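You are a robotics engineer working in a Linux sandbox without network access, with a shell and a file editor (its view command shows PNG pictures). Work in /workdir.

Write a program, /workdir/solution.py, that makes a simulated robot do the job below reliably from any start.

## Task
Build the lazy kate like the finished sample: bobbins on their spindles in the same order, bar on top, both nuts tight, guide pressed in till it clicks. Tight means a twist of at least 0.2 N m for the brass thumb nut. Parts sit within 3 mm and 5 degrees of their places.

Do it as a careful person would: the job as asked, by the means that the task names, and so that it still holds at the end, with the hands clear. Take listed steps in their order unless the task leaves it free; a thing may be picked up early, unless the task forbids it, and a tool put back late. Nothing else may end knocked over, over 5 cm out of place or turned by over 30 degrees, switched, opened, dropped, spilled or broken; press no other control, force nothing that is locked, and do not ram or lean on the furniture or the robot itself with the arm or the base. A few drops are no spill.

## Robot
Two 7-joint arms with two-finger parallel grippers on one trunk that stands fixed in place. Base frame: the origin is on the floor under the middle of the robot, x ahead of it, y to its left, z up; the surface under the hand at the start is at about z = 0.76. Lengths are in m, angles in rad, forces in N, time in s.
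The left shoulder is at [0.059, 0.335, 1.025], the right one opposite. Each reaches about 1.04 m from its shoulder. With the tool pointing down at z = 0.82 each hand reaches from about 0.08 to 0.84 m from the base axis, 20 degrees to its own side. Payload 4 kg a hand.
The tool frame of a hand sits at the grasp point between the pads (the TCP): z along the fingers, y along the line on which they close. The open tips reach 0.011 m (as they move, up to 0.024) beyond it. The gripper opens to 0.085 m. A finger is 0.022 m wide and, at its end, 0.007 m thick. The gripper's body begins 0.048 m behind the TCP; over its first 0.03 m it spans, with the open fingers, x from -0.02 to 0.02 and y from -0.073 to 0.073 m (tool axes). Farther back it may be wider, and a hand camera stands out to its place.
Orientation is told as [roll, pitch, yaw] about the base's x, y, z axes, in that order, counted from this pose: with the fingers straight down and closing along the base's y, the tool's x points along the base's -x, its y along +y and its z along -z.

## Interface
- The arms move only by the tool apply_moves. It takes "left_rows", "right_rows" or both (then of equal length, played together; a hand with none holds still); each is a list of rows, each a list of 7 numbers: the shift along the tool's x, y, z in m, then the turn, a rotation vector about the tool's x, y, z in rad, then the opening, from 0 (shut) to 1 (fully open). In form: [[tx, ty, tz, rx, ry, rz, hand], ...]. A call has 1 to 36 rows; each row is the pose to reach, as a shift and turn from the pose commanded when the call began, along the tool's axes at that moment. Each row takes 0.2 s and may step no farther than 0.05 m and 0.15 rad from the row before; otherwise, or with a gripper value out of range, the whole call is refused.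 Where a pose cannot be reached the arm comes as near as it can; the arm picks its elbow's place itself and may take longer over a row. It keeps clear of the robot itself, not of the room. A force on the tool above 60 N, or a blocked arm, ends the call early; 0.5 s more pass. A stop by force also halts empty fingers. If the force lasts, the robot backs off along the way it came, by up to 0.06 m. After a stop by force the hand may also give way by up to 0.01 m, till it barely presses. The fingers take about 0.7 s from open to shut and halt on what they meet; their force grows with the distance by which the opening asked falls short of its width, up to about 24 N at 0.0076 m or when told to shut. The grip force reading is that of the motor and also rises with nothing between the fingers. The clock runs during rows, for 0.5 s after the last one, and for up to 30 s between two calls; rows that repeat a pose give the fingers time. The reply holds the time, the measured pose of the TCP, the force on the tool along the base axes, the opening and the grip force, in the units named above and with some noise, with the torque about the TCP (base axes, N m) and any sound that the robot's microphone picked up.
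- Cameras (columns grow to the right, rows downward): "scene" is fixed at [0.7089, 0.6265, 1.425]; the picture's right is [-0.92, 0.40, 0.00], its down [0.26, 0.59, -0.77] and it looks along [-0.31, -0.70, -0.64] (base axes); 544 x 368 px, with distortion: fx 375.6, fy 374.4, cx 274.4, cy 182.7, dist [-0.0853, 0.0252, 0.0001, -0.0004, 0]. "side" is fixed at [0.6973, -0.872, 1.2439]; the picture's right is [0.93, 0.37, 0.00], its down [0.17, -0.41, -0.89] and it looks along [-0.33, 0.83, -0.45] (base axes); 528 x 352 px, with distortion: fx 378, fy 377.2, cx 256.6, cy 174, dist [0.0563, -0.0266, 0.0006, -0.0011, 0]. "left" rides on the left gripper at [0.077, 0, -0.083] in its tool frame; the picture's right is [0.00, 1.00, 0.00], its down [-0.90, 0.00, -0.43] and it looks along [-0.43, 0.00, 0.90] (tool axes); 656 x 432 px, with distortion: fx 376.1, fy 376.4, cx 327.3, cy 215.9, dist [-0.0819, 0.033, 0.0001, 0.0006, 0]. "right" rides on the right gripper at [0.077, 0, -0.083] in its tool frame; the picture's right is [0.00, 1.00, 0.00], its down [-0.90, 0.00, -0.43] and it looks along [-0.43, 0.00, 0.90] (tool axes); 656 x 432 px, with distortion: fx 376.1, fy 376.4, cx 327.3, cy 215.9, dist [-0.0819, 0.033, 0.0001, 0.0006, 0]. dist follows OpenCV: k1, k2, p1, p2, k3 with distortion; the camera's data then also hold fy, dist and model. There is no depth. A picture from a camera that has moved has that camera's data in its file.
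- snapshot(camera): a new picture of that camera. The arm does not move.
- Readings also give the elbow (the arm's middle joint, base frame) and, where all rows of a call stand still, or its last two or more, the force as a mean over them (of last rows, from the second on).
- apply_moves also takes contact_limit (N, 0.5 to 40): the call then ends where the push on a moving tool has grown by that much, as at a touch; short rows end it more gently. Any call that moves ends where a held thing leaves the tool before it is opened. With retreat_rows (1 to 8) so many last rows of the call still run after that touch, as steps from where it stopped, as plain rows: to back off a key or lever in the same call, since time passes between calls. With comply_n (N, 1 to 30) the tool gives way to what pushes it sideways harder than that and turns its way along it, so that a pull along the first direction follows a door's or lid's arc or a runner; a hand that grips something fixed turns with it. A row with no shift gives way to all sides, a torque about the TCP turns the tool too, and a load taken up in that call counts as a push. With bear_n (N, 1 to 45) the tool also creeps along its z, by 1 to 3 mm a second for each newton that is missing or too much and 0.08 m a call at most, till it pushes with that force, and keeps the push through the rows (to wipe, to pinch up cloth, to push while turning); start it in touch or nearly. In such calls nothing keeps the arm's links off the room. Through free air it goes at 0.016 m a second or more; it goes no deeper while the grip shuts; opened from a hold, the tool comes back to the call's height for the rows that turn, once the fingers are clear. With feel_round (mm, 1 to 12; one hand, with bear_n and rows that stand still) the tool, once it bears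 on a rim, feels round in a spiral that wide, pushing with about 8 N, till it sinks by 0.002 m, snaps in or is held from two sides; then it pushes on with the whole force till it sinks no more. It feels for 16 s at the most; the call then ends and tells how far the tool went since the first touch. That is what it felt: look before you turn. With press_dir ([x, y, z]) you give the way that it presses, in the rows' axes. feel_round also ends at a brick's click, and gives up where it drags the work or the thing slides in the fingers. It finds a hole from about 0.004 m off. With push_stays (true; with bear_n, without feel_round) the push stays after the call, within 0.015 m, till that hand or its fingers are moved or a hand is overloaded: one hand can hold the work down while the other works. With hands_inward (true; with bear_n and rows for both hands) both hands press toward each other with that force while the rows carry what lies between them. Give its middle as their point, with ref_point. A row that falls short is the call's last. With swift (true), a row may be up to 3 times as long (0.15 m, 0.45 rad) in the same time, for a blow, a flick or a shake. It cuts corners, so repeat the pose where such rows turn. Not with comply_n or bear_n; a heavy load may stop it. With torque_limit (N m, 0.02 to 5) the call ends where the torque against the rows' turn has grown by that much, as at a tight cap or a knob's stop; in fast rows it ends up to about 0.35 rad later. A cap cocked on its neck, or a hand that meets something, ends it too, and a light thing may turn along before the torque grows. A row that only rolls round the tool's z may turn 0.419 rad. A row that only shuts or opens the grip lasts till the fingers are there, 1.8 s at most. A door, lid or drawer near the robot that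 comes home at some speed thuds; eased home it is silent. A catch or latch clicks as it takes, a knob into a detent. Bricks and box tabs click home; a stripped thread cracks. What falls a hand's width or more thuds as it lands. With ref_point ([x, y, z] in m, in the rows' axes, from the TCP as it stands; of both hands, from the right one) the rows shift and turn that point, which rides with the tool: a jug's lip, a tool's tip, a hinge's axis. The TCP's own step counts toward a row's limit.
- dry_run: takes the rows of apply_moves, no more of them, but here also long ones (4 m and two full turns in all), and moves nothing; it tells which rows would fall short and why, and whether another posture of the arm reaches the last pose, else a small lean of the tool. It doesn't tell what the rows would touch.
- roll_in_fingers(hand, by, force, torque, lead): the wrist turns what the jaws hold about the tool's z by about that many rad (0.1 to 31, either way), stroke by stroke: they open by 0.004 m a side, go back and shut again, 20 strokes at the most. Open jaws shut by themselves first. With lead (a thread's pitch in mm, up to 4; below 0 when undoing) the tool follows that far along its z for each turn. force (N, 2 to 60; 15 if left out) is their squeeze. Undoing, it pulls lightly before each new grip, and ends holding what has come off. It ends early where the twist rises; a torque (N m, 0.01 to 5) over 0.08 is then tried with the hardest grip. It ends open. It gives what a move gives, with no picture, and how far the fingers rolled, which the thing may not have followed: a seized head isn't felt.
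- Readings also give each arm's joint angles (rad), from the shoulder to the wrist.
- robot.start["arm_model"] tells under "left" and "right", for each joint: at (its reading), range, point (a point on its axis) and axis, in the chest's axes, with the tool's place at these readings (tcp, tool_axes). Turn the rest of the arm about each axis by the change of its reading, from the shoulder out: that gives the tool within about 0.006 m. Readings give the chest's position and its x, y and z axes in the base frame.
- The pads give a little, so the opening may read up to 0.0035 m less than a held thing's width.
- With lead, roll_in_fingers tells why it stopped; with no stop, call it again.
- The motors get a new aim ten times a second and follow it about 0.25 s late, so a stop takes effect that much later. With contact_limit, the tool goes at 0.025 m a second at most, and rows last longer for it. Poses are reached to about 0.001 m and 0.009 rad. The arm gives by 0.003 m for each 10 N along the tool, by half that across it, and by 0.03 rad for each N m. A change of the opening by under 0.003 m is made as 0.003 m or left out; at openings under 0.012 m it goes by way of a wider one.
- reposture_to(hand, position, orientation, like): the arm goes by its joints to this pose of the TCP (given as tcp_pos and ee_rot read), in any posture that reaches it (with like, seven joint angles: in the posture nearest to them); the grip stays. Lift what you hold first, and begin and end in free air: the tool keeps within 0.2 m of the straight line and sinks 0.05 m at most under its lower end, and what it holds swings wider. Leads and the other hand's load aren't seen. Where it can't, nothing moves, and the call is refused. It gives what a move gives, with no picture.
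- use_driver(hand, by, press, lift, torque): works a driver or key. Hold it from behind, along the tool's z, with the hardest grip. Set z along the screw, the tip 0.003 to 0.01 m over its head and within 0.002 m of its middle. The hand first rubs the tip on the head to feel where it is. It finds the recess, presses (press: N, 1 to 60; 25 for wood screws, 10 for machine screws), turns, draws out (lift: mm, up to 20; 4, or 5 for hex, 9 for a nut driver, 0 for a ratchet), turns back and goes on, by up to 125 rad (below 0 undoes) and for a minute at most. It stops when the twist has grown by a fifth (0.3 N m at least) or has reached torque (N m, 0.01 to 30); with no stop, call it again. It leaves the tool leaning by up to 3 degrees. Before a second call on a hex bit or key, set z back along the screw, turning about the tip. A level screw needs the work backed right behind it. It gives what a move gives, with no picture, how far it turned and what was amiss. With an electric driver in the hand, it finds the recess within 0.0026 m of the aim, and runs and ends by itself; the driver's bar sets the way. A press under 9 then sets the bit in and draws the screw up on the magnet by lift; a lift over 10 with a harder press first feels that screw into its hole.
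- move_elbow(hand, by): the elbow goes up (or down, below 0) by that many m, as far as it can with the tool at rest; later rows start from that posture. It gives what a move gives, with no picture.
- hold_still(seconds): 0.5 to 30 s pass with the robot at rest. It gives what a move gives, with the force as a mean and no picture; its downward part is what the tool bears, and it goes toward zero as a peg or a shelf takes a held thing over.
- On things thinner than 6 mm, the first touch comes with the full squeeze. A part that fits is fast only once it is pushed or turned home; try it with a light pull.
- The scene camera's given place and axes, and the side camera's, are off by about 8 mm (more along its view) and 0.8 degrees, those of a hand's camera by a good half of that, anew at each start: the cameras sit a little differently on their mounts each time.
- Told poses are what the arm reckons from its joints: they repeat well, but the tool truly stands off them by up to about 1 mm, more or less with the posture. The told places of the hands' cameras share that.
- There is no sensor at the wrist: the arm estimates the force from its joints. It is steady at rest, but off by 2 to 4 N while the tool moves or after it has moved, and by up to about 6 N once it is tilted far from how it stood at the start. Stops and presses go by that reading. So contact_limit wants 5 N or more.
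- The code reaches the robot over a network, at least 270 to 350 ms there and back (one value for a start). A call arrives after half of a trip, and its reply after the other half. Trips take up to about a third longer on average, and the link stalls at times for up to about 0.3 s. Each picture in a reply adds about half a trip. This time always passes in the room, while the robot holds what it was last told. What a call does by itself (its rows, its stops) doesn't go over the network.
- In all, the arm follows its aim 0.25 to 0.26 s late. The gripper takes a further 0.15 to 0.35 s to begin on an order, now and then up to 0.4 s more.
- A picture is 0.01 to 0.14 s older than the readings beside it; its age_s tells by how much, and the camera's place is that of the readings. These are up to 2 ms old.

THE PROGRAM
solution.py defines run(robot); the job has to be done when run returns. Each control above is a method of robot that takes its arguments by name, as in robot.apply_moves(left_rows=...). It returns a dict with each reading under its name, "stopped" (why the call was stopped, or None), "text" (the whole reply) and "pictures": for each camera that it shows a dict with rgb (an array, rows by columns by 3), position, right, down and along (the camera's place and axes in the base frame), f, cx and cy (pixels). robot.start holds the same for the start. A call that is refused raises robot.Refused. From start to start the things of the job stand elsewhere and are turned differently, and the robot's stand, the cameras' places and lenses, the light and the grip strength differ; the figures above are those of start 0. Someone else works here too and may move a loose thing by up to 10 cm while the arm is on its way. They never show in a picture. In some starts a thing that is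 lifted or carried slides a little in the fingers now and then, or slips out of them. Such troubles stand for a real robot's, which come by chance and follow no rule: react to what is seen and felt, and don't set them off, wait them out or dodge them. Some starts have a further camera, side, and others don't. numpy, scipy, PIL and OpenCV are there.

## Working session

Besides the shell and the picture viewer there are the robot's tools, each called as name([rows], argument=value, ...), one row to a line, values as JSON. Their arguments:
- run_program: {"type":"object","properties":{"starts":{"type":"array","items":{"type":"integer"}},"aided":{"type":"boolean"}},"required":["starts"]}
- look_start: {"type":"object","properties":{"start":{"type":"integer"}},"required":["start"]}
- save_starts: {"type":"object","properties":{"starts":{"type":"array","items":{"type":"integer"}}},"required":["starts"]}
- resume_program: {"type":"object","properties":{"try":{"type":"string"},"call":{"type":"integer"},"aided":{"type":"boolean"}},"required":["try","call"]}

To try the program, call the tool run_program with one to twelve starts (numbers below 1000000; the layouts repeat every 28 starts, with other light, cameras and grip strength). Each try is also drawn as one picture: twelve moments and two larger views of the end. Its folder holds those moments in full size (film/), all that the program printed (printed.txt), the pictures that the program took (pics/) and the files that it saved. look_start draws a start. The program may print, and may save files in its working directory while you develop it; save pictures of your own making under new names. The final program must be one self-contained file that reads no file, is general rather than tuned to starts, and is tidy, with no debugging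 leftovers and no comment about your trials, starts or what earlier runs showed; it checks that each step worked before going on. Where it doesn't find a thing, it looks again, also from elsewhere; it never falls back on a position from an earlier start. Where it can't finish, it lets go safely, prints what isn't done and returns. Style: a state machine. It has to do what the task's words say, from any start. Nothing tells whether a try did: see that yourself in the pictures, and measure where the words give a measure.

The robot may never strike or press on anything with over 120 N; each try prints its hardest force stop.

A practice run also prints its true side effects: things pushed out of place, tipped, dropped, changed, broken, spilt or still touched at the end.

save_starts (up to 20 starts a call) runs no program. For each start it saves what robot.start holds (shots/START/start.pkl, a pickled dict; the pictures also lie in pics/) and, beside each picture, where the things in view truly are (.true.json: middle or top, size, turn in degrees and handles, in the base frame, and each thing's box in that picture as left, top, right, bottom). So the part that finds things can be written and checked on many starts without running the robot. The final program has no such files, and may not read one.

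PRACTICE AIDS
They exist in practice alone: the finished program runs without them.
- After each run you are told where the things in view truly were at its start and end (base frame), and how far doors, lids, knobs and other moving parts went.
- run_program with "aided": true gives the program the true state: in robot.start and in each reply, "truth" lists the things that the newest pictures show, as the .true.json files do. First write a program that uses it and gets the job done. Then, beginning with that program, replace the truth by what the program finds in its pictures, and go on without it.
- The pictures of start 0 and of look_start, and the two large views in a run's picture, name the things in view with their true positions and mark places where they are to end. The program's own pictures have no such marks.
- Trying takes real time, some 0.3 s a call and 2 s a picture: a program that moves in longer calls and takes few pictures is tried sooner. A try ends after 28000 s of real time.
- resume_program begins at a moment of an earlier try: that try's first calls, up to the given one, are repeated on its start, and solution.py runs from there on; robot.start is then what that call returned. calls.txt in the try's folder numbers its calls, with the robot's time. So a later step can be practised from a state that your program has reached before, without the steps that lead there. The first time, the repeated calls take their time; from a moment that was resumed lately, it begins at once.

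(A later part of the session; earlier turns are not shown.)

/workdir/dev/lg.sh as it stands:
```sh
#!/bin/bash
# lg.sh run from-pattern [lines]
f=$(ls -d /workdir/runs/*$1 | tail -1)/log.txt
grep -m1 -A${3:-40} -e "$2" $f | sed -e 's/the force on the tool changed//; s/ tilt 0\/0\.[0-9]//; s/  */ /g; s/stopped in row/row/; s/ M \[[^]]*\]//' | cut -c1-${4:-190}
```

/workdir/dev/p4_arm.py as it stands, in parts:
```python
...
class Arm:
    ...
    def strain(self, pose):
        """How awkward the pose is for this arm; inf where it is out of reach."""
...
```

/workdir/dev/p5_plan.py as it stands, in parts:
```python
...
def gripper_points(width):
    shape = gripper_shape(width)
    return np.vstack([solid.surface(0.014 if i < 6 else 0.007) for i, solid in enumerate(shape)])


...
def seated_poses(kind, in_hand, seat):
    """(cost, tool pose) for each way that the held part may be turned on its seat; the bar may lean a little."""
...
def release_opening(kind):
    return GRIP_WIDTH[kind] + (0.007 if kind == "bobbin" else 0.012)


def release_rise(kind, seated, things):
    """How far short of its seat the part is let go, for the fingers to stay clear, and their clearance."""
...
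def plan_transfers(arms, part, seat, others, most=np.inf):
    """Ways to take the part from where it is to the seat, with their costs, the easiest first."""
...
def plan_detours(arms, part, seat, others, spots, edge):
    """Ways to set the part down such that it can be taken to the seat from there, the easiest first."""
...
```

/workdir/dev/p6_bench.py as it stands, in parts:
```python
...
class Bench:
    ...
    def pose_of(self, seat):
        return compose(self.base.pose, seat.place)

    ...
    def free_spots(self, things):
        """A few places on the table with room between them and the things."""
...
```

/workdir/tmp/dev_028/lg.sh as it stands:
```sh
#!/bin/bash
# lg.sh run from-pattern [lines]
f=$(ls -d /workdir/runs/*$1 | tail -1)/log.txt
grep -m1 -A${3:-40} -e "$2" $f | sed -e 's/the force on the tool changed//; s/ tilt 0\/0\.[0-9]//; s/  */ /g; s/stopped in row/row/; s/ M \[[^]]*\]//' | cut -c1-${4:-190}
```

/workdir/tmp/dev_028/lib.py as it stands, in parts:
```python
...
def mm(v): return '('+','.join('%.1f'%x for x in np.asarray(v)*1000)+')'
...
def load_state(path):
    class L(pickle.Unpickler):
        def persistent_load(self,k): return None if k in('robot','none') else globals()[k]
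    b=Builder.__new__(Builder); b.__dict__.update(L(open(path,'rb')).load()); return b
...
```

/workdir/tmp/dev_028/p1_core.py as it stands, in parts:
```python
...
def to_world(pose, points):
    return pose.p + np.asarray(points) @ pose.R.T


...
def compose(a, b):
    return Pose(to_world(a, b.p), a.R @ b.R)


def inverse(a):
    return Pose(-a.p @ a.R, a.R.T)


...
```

```bash
cd /workdir; ls runs/035_start314/state11*; cat > tmp/h3.py <<'E'
exec(open('/workdir/dev/lib.py').read())
b=load_state(glob.glob('runs/035_start314/state1125_recover.pkl')[0]); arm=b.arm
things=b.bench.things()
for name,in_hand in (('plan',compose(inverse(b.plan.grasp),b.plan.part_pose)),('held',arm.held.pose)):
    print(name,mm(in_hand.p))
    for c,seated in seated_poses('guide',in_hand,b.bench.pose_of(b.seat)):
        s=arm.strain(seated)
        if s<np.inf: print('  strain %.2f'%s, release_rise('guide',seated,things), to_world(seated,gripper_points(release_opening('guide')))[:,2].min())
for c,p in itertools.islice(plan_transfers(b.arms,b.plan.part,b.bench.pose_of(b.seat),things),8):
    print('%.2f'%c,p.arm.name,'tilt %.2f roll %.2f'%(np.arcsin(p.grasp.R[2,0]),p.grasp.R[2,1]))
for c,p in itertools.islice(plan_detours(b.arms,b.plan.part,b.bench.pose_of(b.seat),things,b.bench.free_spots(things),b.bench.edge),4):
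    print('detour %.2f'%c,p.arm.name,'tilt %.2f roll %.2f'%(np.arcsin(p.grasp.R[2,0]),p.grasp.R[2,1]),p.goal.p)
E
python tmp/h3.py
```

```text
runs/035_start314/state1105_choose.pkl
runs/035_start314/state1116_carry.pkl
runs/035_start314/state1118_line_up.pkl
runs/035_start314/state1125_recover.pkl
runs/035_start314/state1132_recover.pkl
runs/035_start314/state1176_choose.pkl
runs/035_start314/state1186_carry.pkl
runs/035_start314/state1188_line_up.pkl
runs/035_start314/state1195_recover.pkl
plan (-14.0,-0.0,20.6)
  strain 0.55 (0.0, np.float64(-0.02292353486815787)) 0.7622120776045441
  strain 0.13 (0.0, np.float64(-0.02360342172055057)) 0.7622120776045441
  strain 0.13 (0.0, np.float64(-0.014582338302267425)) 0.7622120776045441
  strain 0.11 (0.0, np.float64(0.006726742060185181)) 0.7622120776045441
  strain 0.05 (0.0, np.float64(0.007358530018749638)) 0.7622120776045441
  strain 0.11 (0.0, np.float64(0.007801534055004411)) 0.7622120776045441
  strain 0.03 (0.0, np.float64(0.013092185820203125)) 0.7622120776045441
  strain 0.12 (0.0, np.float64(0.014934060210364943)) 0.7622120776045441
  strain 0.13 (0.0, np.float64(0.013097942188642457)) 0.7622120776045441
  strain 0.13 (0.0, np.float64(0.011147400220252351)) 0.7622120776045441
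  strain 0.25 (0.0, np.float64(0.00783921819991933)) 0.7622120776045441
held (-12.6,0.2,21.6)
  strain 0.58 (0.0, np.float64(-0.0214843574531926)) 0.7582931597140785
  strain 0.13 (0.0, np.float64(-0.023152331799122967)) 0.7582931597140785
  strain 0.13 (0.0, np.float64(-0.012992436845668743)) 0.7582931597140785
  strain 0.11 (0.0, np.float64(0.0039720294988162454)) 0.7582931597140785
  strain 0.05 (0.0, np.float64(0.004084409152099995)) 0.7582931597140785
  strain 0.07 (0.0, np.float64(0.004333193848366443)) 0.7582931597140785
  strain 0.04 (0.0, np.float64(0.010600941531273238)) 0.7582931597140785
  strain 0.14 (0.0, np.float64(0.013283705097278118)) 0.7582931597140785
  strain 0.13 (0.0, np.float64(0.011523348983753472)) 0.7582931597140785
  strain 0.13 (0.0, np.float64(0.01030601698875216)) 0.7582931597140785
  strain 0.30 (0.0, np.float64(0.005436475636575612)) 0.7582931597140785
4.00 left tilt 0.00 roll -0.20
4.83 right tilt 0.00 roll -0.20
detour 6.38 left tilt 0.00 roll -0.20 [0.5382 0.1494 0.7901]
detour 6.43 left tilt 0.00 roll -0.20 [0.5632 0.2494 0.7901]
detour 6.45 left tilt 0.00 roll -0.20 [0.5566 0.2439 0.7901]
detour 6.49 left tilt 0.00 roll -0.20 [0.5342 0.1475 0.7901]
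```

```bash
cd /workdir; for s in 321 322 324 326; do echo "== $s"; grep -n "FAILED\|F \[[^]]*[0-9][0-9]\.[0-9]" runs/035_start$s/log.txt | grep -v "not found\|bear_n\|chaos drop" | sed -e 's/the force on the tool changed//; s/  */ /g; s/ M \[[^]]*\]//' | cut -c1-200 | head -14; done
```

```text
== 321
== 322
111:[615 1399s] !! FAILED pick StepFailed('the part is not where it was')
216:[1094 2479s] !! FAILED choose StepFailed('the part cannot be reached')
233:[1180 2656s] !! FAILED choose StepFailed('the part cannot be reached')
242:[1223 2747s] !! FAILED choose StepFailed('the part cannot be reached')
250:[1265 2834s] !! FAILED choose StepFailed('the part cannot be reached')
259:[1309 2928s] !! FAILED choose StepFailed('the part cannot be reached')
342:[1655 3632s] !! FAILED check StepFailed('the part does not sit in its place')
== 324
109:[567 1231s] !! FAILED choose StepFailed('the part cannot be reached')
== 326
44:[275 551s] !! FAILED pick StepFailed('the fingers met something on the way down')
53:[332 674s] !! FAILED pick StepFailed('the fingers met something on the way down')
62:[387 795s] !! FAILED pick StepFailed('the fingers met something on the way down')
71:[441 913s] !! FAILED pick StepFailed('the fingers met something on the way down')
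81:[497 1034s] !! FAILED pick StepFailed('the fingers met something on the way down')
90:[554 1152s] !! FAILED pick StepFailed('the fingers met something on the way down')
138:[830 1750s] !! FAILED pick StepFailed('the bar slipped out of the fingers')
```

```bash
cd /workdir; for s in 321 322 324 326; do echo "== $s"; grep -n "call " runs/035_start$s/log.txt | grep -v "contact_limit\|bear_n\|thud\|torque" | sed -e 's/the force on the tool changed//; s/  */ /g' | cut -c1-230 | head -5; done; dev/lg.sh 035_start324 'DROP middle spindle' 62 200 | grep -v "MISS\|cpu\|reposture\|found" | tail -40 | cut -c1-200
```

```text
== 321
== 322
== 324
23:[149 305s] call right {} p [0.5706, 0.0811, 1.0562] F [-0.4, 1.1, 0.1] M [-0.28, 0.21, 0.04] w 0.0853 SHORT row 7 (row 7: the arm would meet the other arm; short by 0.012 m and 0.0 rad)
== 326
137:[830 1750s] call left {} p [0.5119, 0.0351, 0.8022] F [-1.5, -1.2, -1.8] M [-0.13, -0.16, 0.19] w 0.0 stopped in row 3 (: the held thing left the tool; 
[242 500s] SET_DOWN middle spindle
[247 513s] SURVEY middle spindle
[288 570s] stock bas (0.4,-0.4,0.0) | sam (0.3,-0.6,0.0) | sta (-1.1,0.3,-0.0) | bob (-0.4,0.2,-0.0) | bob (-0.9,-0.0,0.8) | bob (-0.7,-0.7,0.1) | bar (-0.9,-1.5,-1.0) | nut (0.1,-0.7,-0.0) | nut (-0.
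[291 605s] plan middle spindle left from [0.6762 0.4418 0.7646] tilt 0.00 az 0.77 roll 0.00 -> 1.60 0.00
[294 612s] pick spindle [67] share 0.81 n69 moved (0.3,-1.1,-1.8) err(-0.5,-1.3,-2.1) tilt 90/89.0
[302 635s] move_elbow left {'hand': 'left', 'by': 0.2} p [0.7133, -0.0097, 0.9526] F [-1.8, -2.9, 4.4] w 0.0096 SHORT row 1
right_tcp_pos: [0.4406, -0.45, 1.0998]
right_ee_rot: [-0.005, 0.449, 3.142]
right_c [0.878, 1.052, 0.157, 1.71, -0.855, -1.241, 0.192]
[303 635s] line_up base [68] share 0.44 n137 moved (-0.3,-0.7,0.5) err(0.1,-1.2,0.0)
[303 635s] line_up base [68] share 0.43 n137 moved (-0.3,-0.7,0.5) err(0.1,-1.2,0.0)
[309 648s] held spindle [69, 70] share 0.95 n87 moved (-0.7,-0.5,-1.0) rot [-0.0, 0.034, -0.003] err(0.7,-0.2,-0.2) tilt 2/1.9
[315 656s] insert -> release left 0.2
[318 660s] check base [71] share 0.46 n122 moved (-0.5,-0.5,0.5) err(-0.1,-1.0,0.0)
[318 660s] check base [71] share 0.45 n122 moved (-0.5,-0.5,0.5) err(-0.1,-1.0,0.0)
[319 660s] check spindle [71, 72] share 0.91 n99 moved (-3.2,-1.7,4.6) err(-1.3,-0.1,4.1) tilt 2/2.4
[329 680s] dry left row 6: joint 7 at its end; short by 0.007 m and 0.052 rad; another 
[332 684s] check spindle [73, 74, 75] share 0.85 n144 moved (-0.5,0.3,-0.6) err(1.4,1.9,-1.1) tilt 2/2.7
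[336 699s] plan left spindle right DRAG spindle to [ 0.9692 -0.0971 0.7912] from [ 0.9309 -0.0496 0.7626] tilt 0.85 az 0.26 roll 0.00 -> 0.85 0.26
[336 699s] DRAG left spindle
[340 716s] call right {'bear_n': 6} p [0.9369, -0.0682, 0.7834] F [0.5, 0.8, 2.3] w 0.0 row 15 d): the arm was blocked (hand on 
[341 723s] call right {'bear_n': 6} p [0.9762, -0.0881, 0.7834] F [-3.0, 3.6, 5.9] w 0.0 
[342 725s] SURVEY left spindle
[380 774s] stock bas (-0.2,-0.6,0.0) | sam (0.2,-0.6,0.0) | sta (-0.9,0.2,-0.1) | bob (-0.0,-0.1,-0.1) | bob (-0.9,0.4,0.5) | bob (-1.4,-0.5,0.3) | bar (-0.8,-1.0,-1.0) | nut (0.2,-0.7,0.2) | nut (-0.
[382 808s] RECOVER left spindle
[384 811s] SURVEY left spindle
[422 860s] CHAOS FALSE spindle [ 0.201 -0.063 -0.022]
[422 860s] stock bas (-0.1,-0.6,0.0) | sam (0.1,-0.8,0.0) | sta (-0.7,0.3,-0.1) | bob (0.0,0.1,-0.3) | bob (-0.3,-0.8,-0.1) | bob (-0.7,-0.3,0.2) | bar (-0.8,-1.0,-1.0) | nut (0.2,-0.7,0.0) | nut (-0.
[426 898s] plan left spindle right DRAG spindle to [ 0.9418 -0.039 0.7945] from [ 0.9371 -0.0751 0.766 ] tilt 0.85 az 0.26 roll 0.00 -> 0.85 0.26
[426 898s] DRAG left spindle
[430 916s] call right {'bear_n': 6} p [0.9371, -0.0804, 0.7929] F [0.2, 1.6, 0.0] w 0.0 
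[431 922s] call right {'bear_n': 6} p [0.9446, -0.0419, 0.7837] F [-2.1, -4.1, 7.3] w 0.0 
[432 924s] SURVEY left spindle
[470 973s] CHAOS FALSE spindle [ 0.186 -0.039 -0.014]
[470 973s] stock bas (0.1,-0.0,0.0) | sam (0.2,-0.7,0.0) | sta (-0.9,0.5,0.1) | bob (0.0,0.5,0.3) | bob (-0.6,0.3,0.7) | bob (-0.6,-0.7,0.2) | bar (-0.7,-0.9,-1.3) | nut (0.3,-0.6,-0.2) | nut (-0.2,-0
[473 1005s] plan left spindle right DRAG spindle to [ 0.9516 -0.1545 0.8093] from [ 0.9222 -0.0514 0.7744] tilt 0.85 az 0.00 roll 0.00 -> 0.85 0.00
[473 1005s] DRAG left spindle
[477 1021s] call right {'bear_n': 6} p [0.9331, -0.1131, 0.7996] F [-0.8, -1.1, -0.3] w 0.0 
[478 1024s] call right {'bear_n': 6} p [0.9473, -0.1151, 0.7908] F [-0.3, 0.6, 0.5] w 0.0 row 12 d): the arm was blocked (hand on 
[479 1026s] SURVEY left spindle
```

```bash
cd /workdir; sed -n 36,46p runs/035_start326/log.txt | sed -e 's/the force on the tool changed//; s/  */ /g' | cut -c1-220; grep -n "60\b\|force" runs/035_start321/calls.txt | head; grep -n "60\b\|force" runs/035_start322/calls.txt | head -5; head -5 runs/035_start322/calls.txt | cut -c1-200
```

```text
[237 473s] pick spindle [54] share 0.92 n64 moved (1.2,3.8,-0.3) err(0.3,4.1,-0.9) tilt 90/89.1
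[250 499s] held spindle [56, 57] share 0.96 n113 moved (-0.3,0.3,2.9) rot [0.001, -0.013, 0.002] err(-0.2,1.0,-0.6) tilt 1/1.0
[256 508s] insert -> release left -0.4
[260 512s] check spindle [58, 59] share 0.94 n36 moved (-0.2,-0.0,-0.3) err(-0.1,0.3,-0.8) tilt 0/0.1
[263 527s] reposture_to left {'hand': 'left'} p [0.4397, 0.4501, 1.1] F [-1.1, 1.2, -0.8] M [0.05, -0.05, -0.04] w 0.0216 
[266 533s] plan left spindle left from [ 0.8306 -0.0119 0.7693] tilt -0.90 az 1.89 roll 0.00 -> 0.70 0.19
[270 544s] pick spindle [60] share 0.76 n71 moved (1.9,1.4,0.0) err(-0.4,1.5,4.3) tilt 90/88.5
[275 551s] call left {'contact_limit': 8} p [0.8156, 0.0413, 0.8554] F [-0.1, -1.3, -0.9] M [-0.11, -0.04, 0.16] w 0.0295 stopped in row 2 (: 
[275 551s] !! FAILED pick StepFailed('the fingers met something on the way down')
[275 551s] RECOVER left spindle
[280 564s] SURVEY left spindle
30:30 60.1 s dry_run
60:60 102.0 s apply_moves
160:160 324.8 s apply_moves
220:220 460.0 s dry_run
260:260 547.1 s apply_moves
265:265 560.3 s apply_moves
360:360 764.5 s dry_run
460:460 967.0 s dry_run
504:504 1060.1 s dry_run
550:550 1160.9 s apply_moves
29:29 60.2 s snapshot
30:30 60.7 s dry_run
60:60 102.2 s apply_moves
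160:160 329.7 s apply_moves
260:260 554.4 s snapshot
1 1.4 s apply_moves
2 9.1 s reposture_to
3 10.7 s apply_moves
4 17.6 s reposture_to
5 17.9 s dry_run
```

```bash
cd /workdir; cat runs/035_*/log.txt | grep -o "stopped in row.*" | sed 's/stopped in row [0-9]* *//; s/^(*d*)*: *//' | cut -c1-50 | sort | uniq -c | sort -rn | head; grep -n "stopped in" runs/035_start321/log.txt runs/035_start322/log.txt | grep -v "changed" | sed 's/  */ /g' | cut -c1-260 | head
```

```text
     18 the force on the tool changed    
      5 the force on the tool changed   
      5 it sank and bears again, or i   
      2 the arm was blocked (hand on   
      1 the held thing left the tool;    
      1 the held thing left the tool;   
      1 the force on the tool passed i snap  
      1 the force on the tool passed  snap  
      1 it sank and bears again, or    
runs/035_start321/log.txt:168:[985 2081s] call right {'bear_n': 10, 'feel_round': 4} p [0.6794, -0.0777, 0.9449] F [1.0, -1.6, 0.4] M [0.04, 0.41, 0.26] w 0.0264 stopped in row 15 d): it sank and bears again, or 
runs/035_start321/log.txt:201:[1108 2332s] call left {'bear_n': 10, 'feel_round': 4} p [0.6092, 0.0404, 0.8214] F [2.3, 0.8, -1.2] M [0.36, -0.16, 0.37] w 0.0188 stopped in row 15 ): it sank and bears again, or i 
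runs/035_start321/log.txt:204:[1110 2337s] call left {'bear_n': 30} p [0.6096, 0.0384, 0.8126] F [1.2, 1.6, -6.7] M [0.53, 0.0, 0.37] w 0.0188 stopped in row 14 ): the force on the tool passed snap 
runs/035_start322/log.txt:331:[1636 3602s] call left {'bear_n': 10, 'feel_round': 4} p [0.6586, 0.0895, 0.8254] F [-1.9, 2.5, 0.5] M [-0.36, -0.44, -0.28] w 0.0189 stopped in row 15 ): it sank and bears again, or i 
runs/035_start322/log.txt:334:[1638 3605s] call left {'bear_n': 30} p [0.6589, 0.0876, 0.812] F [-5.3, 1.0, -2.1] M [-0.34, 0.0, -0.37] w 0.0189 stopped in row 8 (: the force on the tool passed i snap 
```

```bash
cd /workdir; sed -n 190,210p runs/035_start321/log.txt | sed 's/  */ /g' | cut -c1-220; sed -n 322,345p runs/035_start322/log.txt | sed 's/  */ /g' | cut -c1-220; grep -h "bear_n': 30" -A1 runs/035_*/log.txt runs/028*/log.txt | grep call | sed 's/  */ /g; s/M \[[^]]*\]//; s/^[^{]*//' | cut -c1-130 | head -40
```

```text
[1083 2265s] CHAOS MISS 18 red bobbin [-0.103 0.388] z0.049 tilt 0 share 0.00
[1083 2265s] CHAOS MISS 18 wooden spindle [-0.569 0.083] z-0.709 tilt 90 share 0.00
[1083 2265s] stock bas (0.5,-1.0,0.0) | sam (-0.4,-1.4,0.0) | sta (0.4,0.2,-1.0) | gui (-0.1,0.5,-2.5) LYING [0, 0, 0]
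[1086 2281s] plan thread guide left from [0.5759 0.1955 0.7675] tilt 0.00 az -0.59 roll -0.20 -> 1.57 -0.06
[1089 2290s] pick guide [263] share 0.72 n113 moved (-1.1,1.9,0.3) err(-1.2,2.3,-2.3) tilt 90/89.7
[1097 2309s] move_elbow left {'hand': 'left', 'by': 0.2} p [0.6069, 0.0404, 0.8541] F [4.1, 0.1, -2.8] M [0.18, -0.2, 0.26] w 0.0188 SHORT row 1
right_tcp_pos: [0.4395, -0.4498, 1.0996]
right_ee_rot: [-0.005, 0.445, 3.142]
right [0.925, 1.218, 0.101, 2.037, -0.822, -1.566, -0.145]
[1104 2320s] held guide [264, 265, 266] share 0.95 n167 moved (-1.1,0.3,1.9) rot [0.0, -0.008, -0.008] err(0.3,0.4,0.4) tilt 1/0.8
[1107 2324s] call left {'contact_limit': 7} p [0.608, 0.0409, 0.8339] F [2.5, -1.5, -1.4] M [0.38, -0.06, 0.69] w 0.0188 stopped in row 5 (: the force on the tool changed 
[1108 2332s] call left {'bear_n': 10, 'feel_round': 4} p [0.6092, 0.0404, 0.8214] F [2.3, 0.8, -1.2] M [0.36, -0.16, 0.37] w 0.0188 stopped in row 15 ): it sank and bears again, or i 
[1109 2333s] insert -> press left 0.2
[1109 2333s] PRESS thread guide
[1110 2337s] call left {'bear_n': 30} p [0.6096, 0.0384, 0.8126] F [1.2, 1.6, -6.7] M [0.53, 0.0, 0.37] w 0.0188 stopped in row 14 ): the force on the tool passed snap 
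[1111 2341s] call left {'bear_n': 2} p [0.6088, 0.0383, 0.8128] F [0.9, -1.8, -2.9] M [0.32, -0.23, 0.61] w 0.0188 
[1115 2346s] check guide [267, 268] share 0.78 n58 moved (-0.2,-0.4,-0.1) err(0.3,0.2,0.8) tilt 0/0.1
[1115 2346s] FINISH thread guide
[1118 2362s] reposture_to left {'hand': 'left'} p [0.4399, 0.4502, 1.0998] F [2.9, -1.3, -1.0] M [0.22, 0.34, 0.45] w 0.0312 
[1120 2368s] END []
[1608 3526s] stock bas (0.4,0.4,0.0) | sam (-0.4,0.1,0.0) | sta (0.4,0.8,0.3) | gui (1.3,0.1,-1.2) LYING [0, 0, 0]
[1611 3546s] reposture_to left {'hand': 'left'} p [0.4396, 0.4498, 1.0999] F [-2.5, 1.6, 1.3] M [-0.41, -0.37, 0.07] w 0.0851 
[1612 3546s] plan thread guide left from [0.6693 0.3511 0.7688] tilt 0.00 az 1.63 roll 0.00 -> 1.62 -0.27
[1615 3556s] pick guide [384] share 0.72 n116 moved (-0.6,-1.6,-0.2) err(0.7,-1.5,-1.3) tilt 90/87.2
[1625 3580s] move_elbow left {'hand': 'left', 'by': 0.2} p [0.658, 0.0905, 0.8561] F [-1.4, 2.7, 0.0] M [-0.32, -0.19, -0.41] w 0.0189 
[1626 3580s] line_up base [385] share 0.51 n537 moved (-0.7,0.4,0.9) err(-0.3,0.8,0.0) tilt 0/0.0
[1626 3580s] line_up base [385] share 0.51 n537 moved (-0.7,0.4,0.9) err(-0.3,0.8,0.0) tilt 0/0.0
[1632 3592s] held guide [385, 386, 387] share 0.79 n121 moved (-0.6,0.9,-2.1) rot [0.001, 0.046, 0.005] err(1.0,0.1,0.0) tilt 3/2.8
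[1635 3598s] call left {'contact_limit': 7} p [0.6601, 0.0898, 0.8387] F [-1.0, 2.7, 0.1] M [-0.3, -0.12, -0.42] w 0.0189 stopped in row 5 (: the force on the tool changed 
[1636 3602s] call left {'bear_n': 10, 'feel_round': 4} p [0.6586, 0.0895, 0.8254] F [-1.9, 2.5, 0.5] M [-0.36, -0.44, -0.28] w 0.0189 stopped in row 15 ): it sank and bears again, or i 
[1637 3603s] insert -> press left -0.0
[1637 3603s] PRESS thread guide
[1638 3605s] call left {'bear_n': 30} p [0.6589, 0.0876, 0.812] F [-5.3, 1.0, -2.1] M [-0.34, 0.0, -0.37] w 0.0189 stopped in row 8 (: the force on the tool passed i snap 
[1639 3609s] call left {'bear_n': 2} p [0.6579, 0.0862, 0.8132] F [-10.7, -1.1, 2.3] M [-0.41, -0.33, -0.37] w 0.0184 
[1642 3613s] check base [388] share 0.45 n514 moved (-3.1,-2.2,0.5) err(-2.7,-2.1,0.0) tilt 0/0.1
[1642 3613s] check base [388] share 0.57 n499 moved (-4.4,-2.0,0.8) err(-4.0,-2.1,0.0) tilt 0/0.0
[1643 3613s] check base [389] share 0.88 n286 moved (-3.2,-3.3,0.1) err(1.2,-0.5,0.0) tilt 0/0.0
[1643 3613s] check guide [388, 389] share 0.85 n47 moved (-3.0,-2.9,-2.1) err(0.8,1.7,-1.6) tilt 0/1.1
[1652 3628s] dry left row 7: joint 7 at its end; short by 0.012 m and 0.122 rad; another 
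[1655 3632s] check guide [390, 391, 392] share 0.92 n161 moved (-3.7,-3.8,-2.4) err(0.2,0.8,-2.0) tilt 0/0.1
[1655 3632s] !! FAILED check StepFailed('the part does not sit in its place')
[1655 3632s] RECOVER thread guide
[1660 3656s] reposture_to left {'hand': 'left'} p [0.4401, 0.4503, 1.1002] F [-2.0, 1.2, 1.5] M [-0.25, -0.2, 0.0] w 0.0851 
[1660 3656s] SURVEY thread guide
{'bear_n': 30} p [0.6611, -0.0006, 0.8182] F [-10.1, 3.7, 25.2]  w 0.0187 snap 
{'bear_n': 2} p [0.6612, -0.0008, 0.819] F [0.1, -1.0, 1.0]  w 0.0187 
{'bear_n': 30} p [0.6078, 0.0403, 0.8266] F [-11.3, 1.7, 29.8]  w 0.0188 snap 
{'bear_n': 2} p [0.6079, 0.0403, 0.8271] F [-3.1, -0.6, 2.0]  w 0.0188 
{'bear_n': 30} p [0.6093, -0.007, 0.8155] F [-6.9, 5.5, 29.8]  w 0.0187 snap 
{'bear_n': 2} p [0.6093, -0.007, 0.8162] F [3.5, -1.6, 2.5]  w 0.0187 
{'bear_n': 30} p [0.6096, 0.0384, 0.8126] F [1.2, 1.6, -6.7]  w 0.0188 stopped in row 14 ): the force on the tool passed snap 
{'bear_n': 2} p [0.6088, 0.0383, 0.8128] F [0.9, -1.8, -2.9]  w 0.0188 
{'bear_n': 30} p [0.6589, 0.0876, 0.812] F [-5.3, 1.0, -2.1]  w 0.0189 stopped in row 8 (: the force on the tool passed i snap 
{'bear_n': 2} p [0.6579, 0.0862, 0.8132] F [-10.7, -1.1, 2.3]  w 0.0184 
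{'bear_n': 30} p [0.6978, -0.0153, 0.8151] F [-7.6, 1.7, 29.7]  w 0.0188 snap 
{'bear_n': 2} p [0.698, -0.0153, 0.8151] F [4.6, -6.7, 1.9]  w 0.0188 
{'bear_n': 30} p [0.661, -0.0509, 0.8157] F [-16.2, 9.0, 30.3]  w 0.0189 snap 
{'bear_n': 2} p [0.6614, -0.051, 0.8162] F [-6.0, 3.3, 1.6]  w 0.0189 
{'bear_n': 30} p [0.5729, 0.0415, 0.8211] F [-9.2, 5.3, 30.2]  w 0.0187 snap 
{'bear_n': 2} p [0.5731, 0.0414, 0.8211] F [1.6, -0.1, 3.1]  w 0.0187 
{'bear_n': 30} p [0.574, -0.0604, 0.8187] F [-10.0, -7.5, 29.7]  w 0.0188 snap 
{'bear_n': 30} p [0.6253, 0.09, 0.8154] F [-12.5, 6.7, 30.3]  w 0.0187 snap 
{'bear_n': 30} p [0.7204, 0.0426, 0.8185] F [-13.0, 5.1, 30.0]  w 0.0189 snap 
{'bear_n': 30} p [0.6685, -0.0117, 0.8256] F [-10.0, 5.6, 29.3]  w 0.0187 
{'bear_n': 30} p [0.674, -0.0124, 0.8549] F [-10.8, 6.1, 30.3]  w 0.0 snap 
{'bear_n': 30} p [0.5621, -0.0653, 0.8215] F [-7.9, 7.6, 29.6]  w 0.0187 snap 
{'bear_n': 30} p [0.6225, 0.0408, 0.8178] F [-4.7, 5.8, 29.6]  w 0.0189 snap 
{'bear_n': 30} p [0.6237, -0.0091, 0.8152] F [-5.7, 6.0, 29.8]  w 0.0187 snap 
{'bear_n': 30} p [0.6591, -0.1104, 0.822] F [-9.3, -2.5, 29.3]  w 0.0187 snap 
{} p [0.6567, -0.1089, 0.8099] F [-1.2, 0.7, -0.3]  w 0.0299 stopped in row 1 (): the force on the tool passed 
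{'bear_n': 30} p [0.6242, 0.0913, 0.8173] F [-11.7, 5.4, 30.3]  w 0.0188 snap 
{'bear_n': 30} p [0.6253, 0.0403, 0.8155] F [-5.8, 6.2, 28.6]  w 0.0187 snap 
{'bear_n': 30} p [0.6656, -0.0534, 0.8129] F [-8.1, 5.7, 27.3]  w 0.0187 snap 
```

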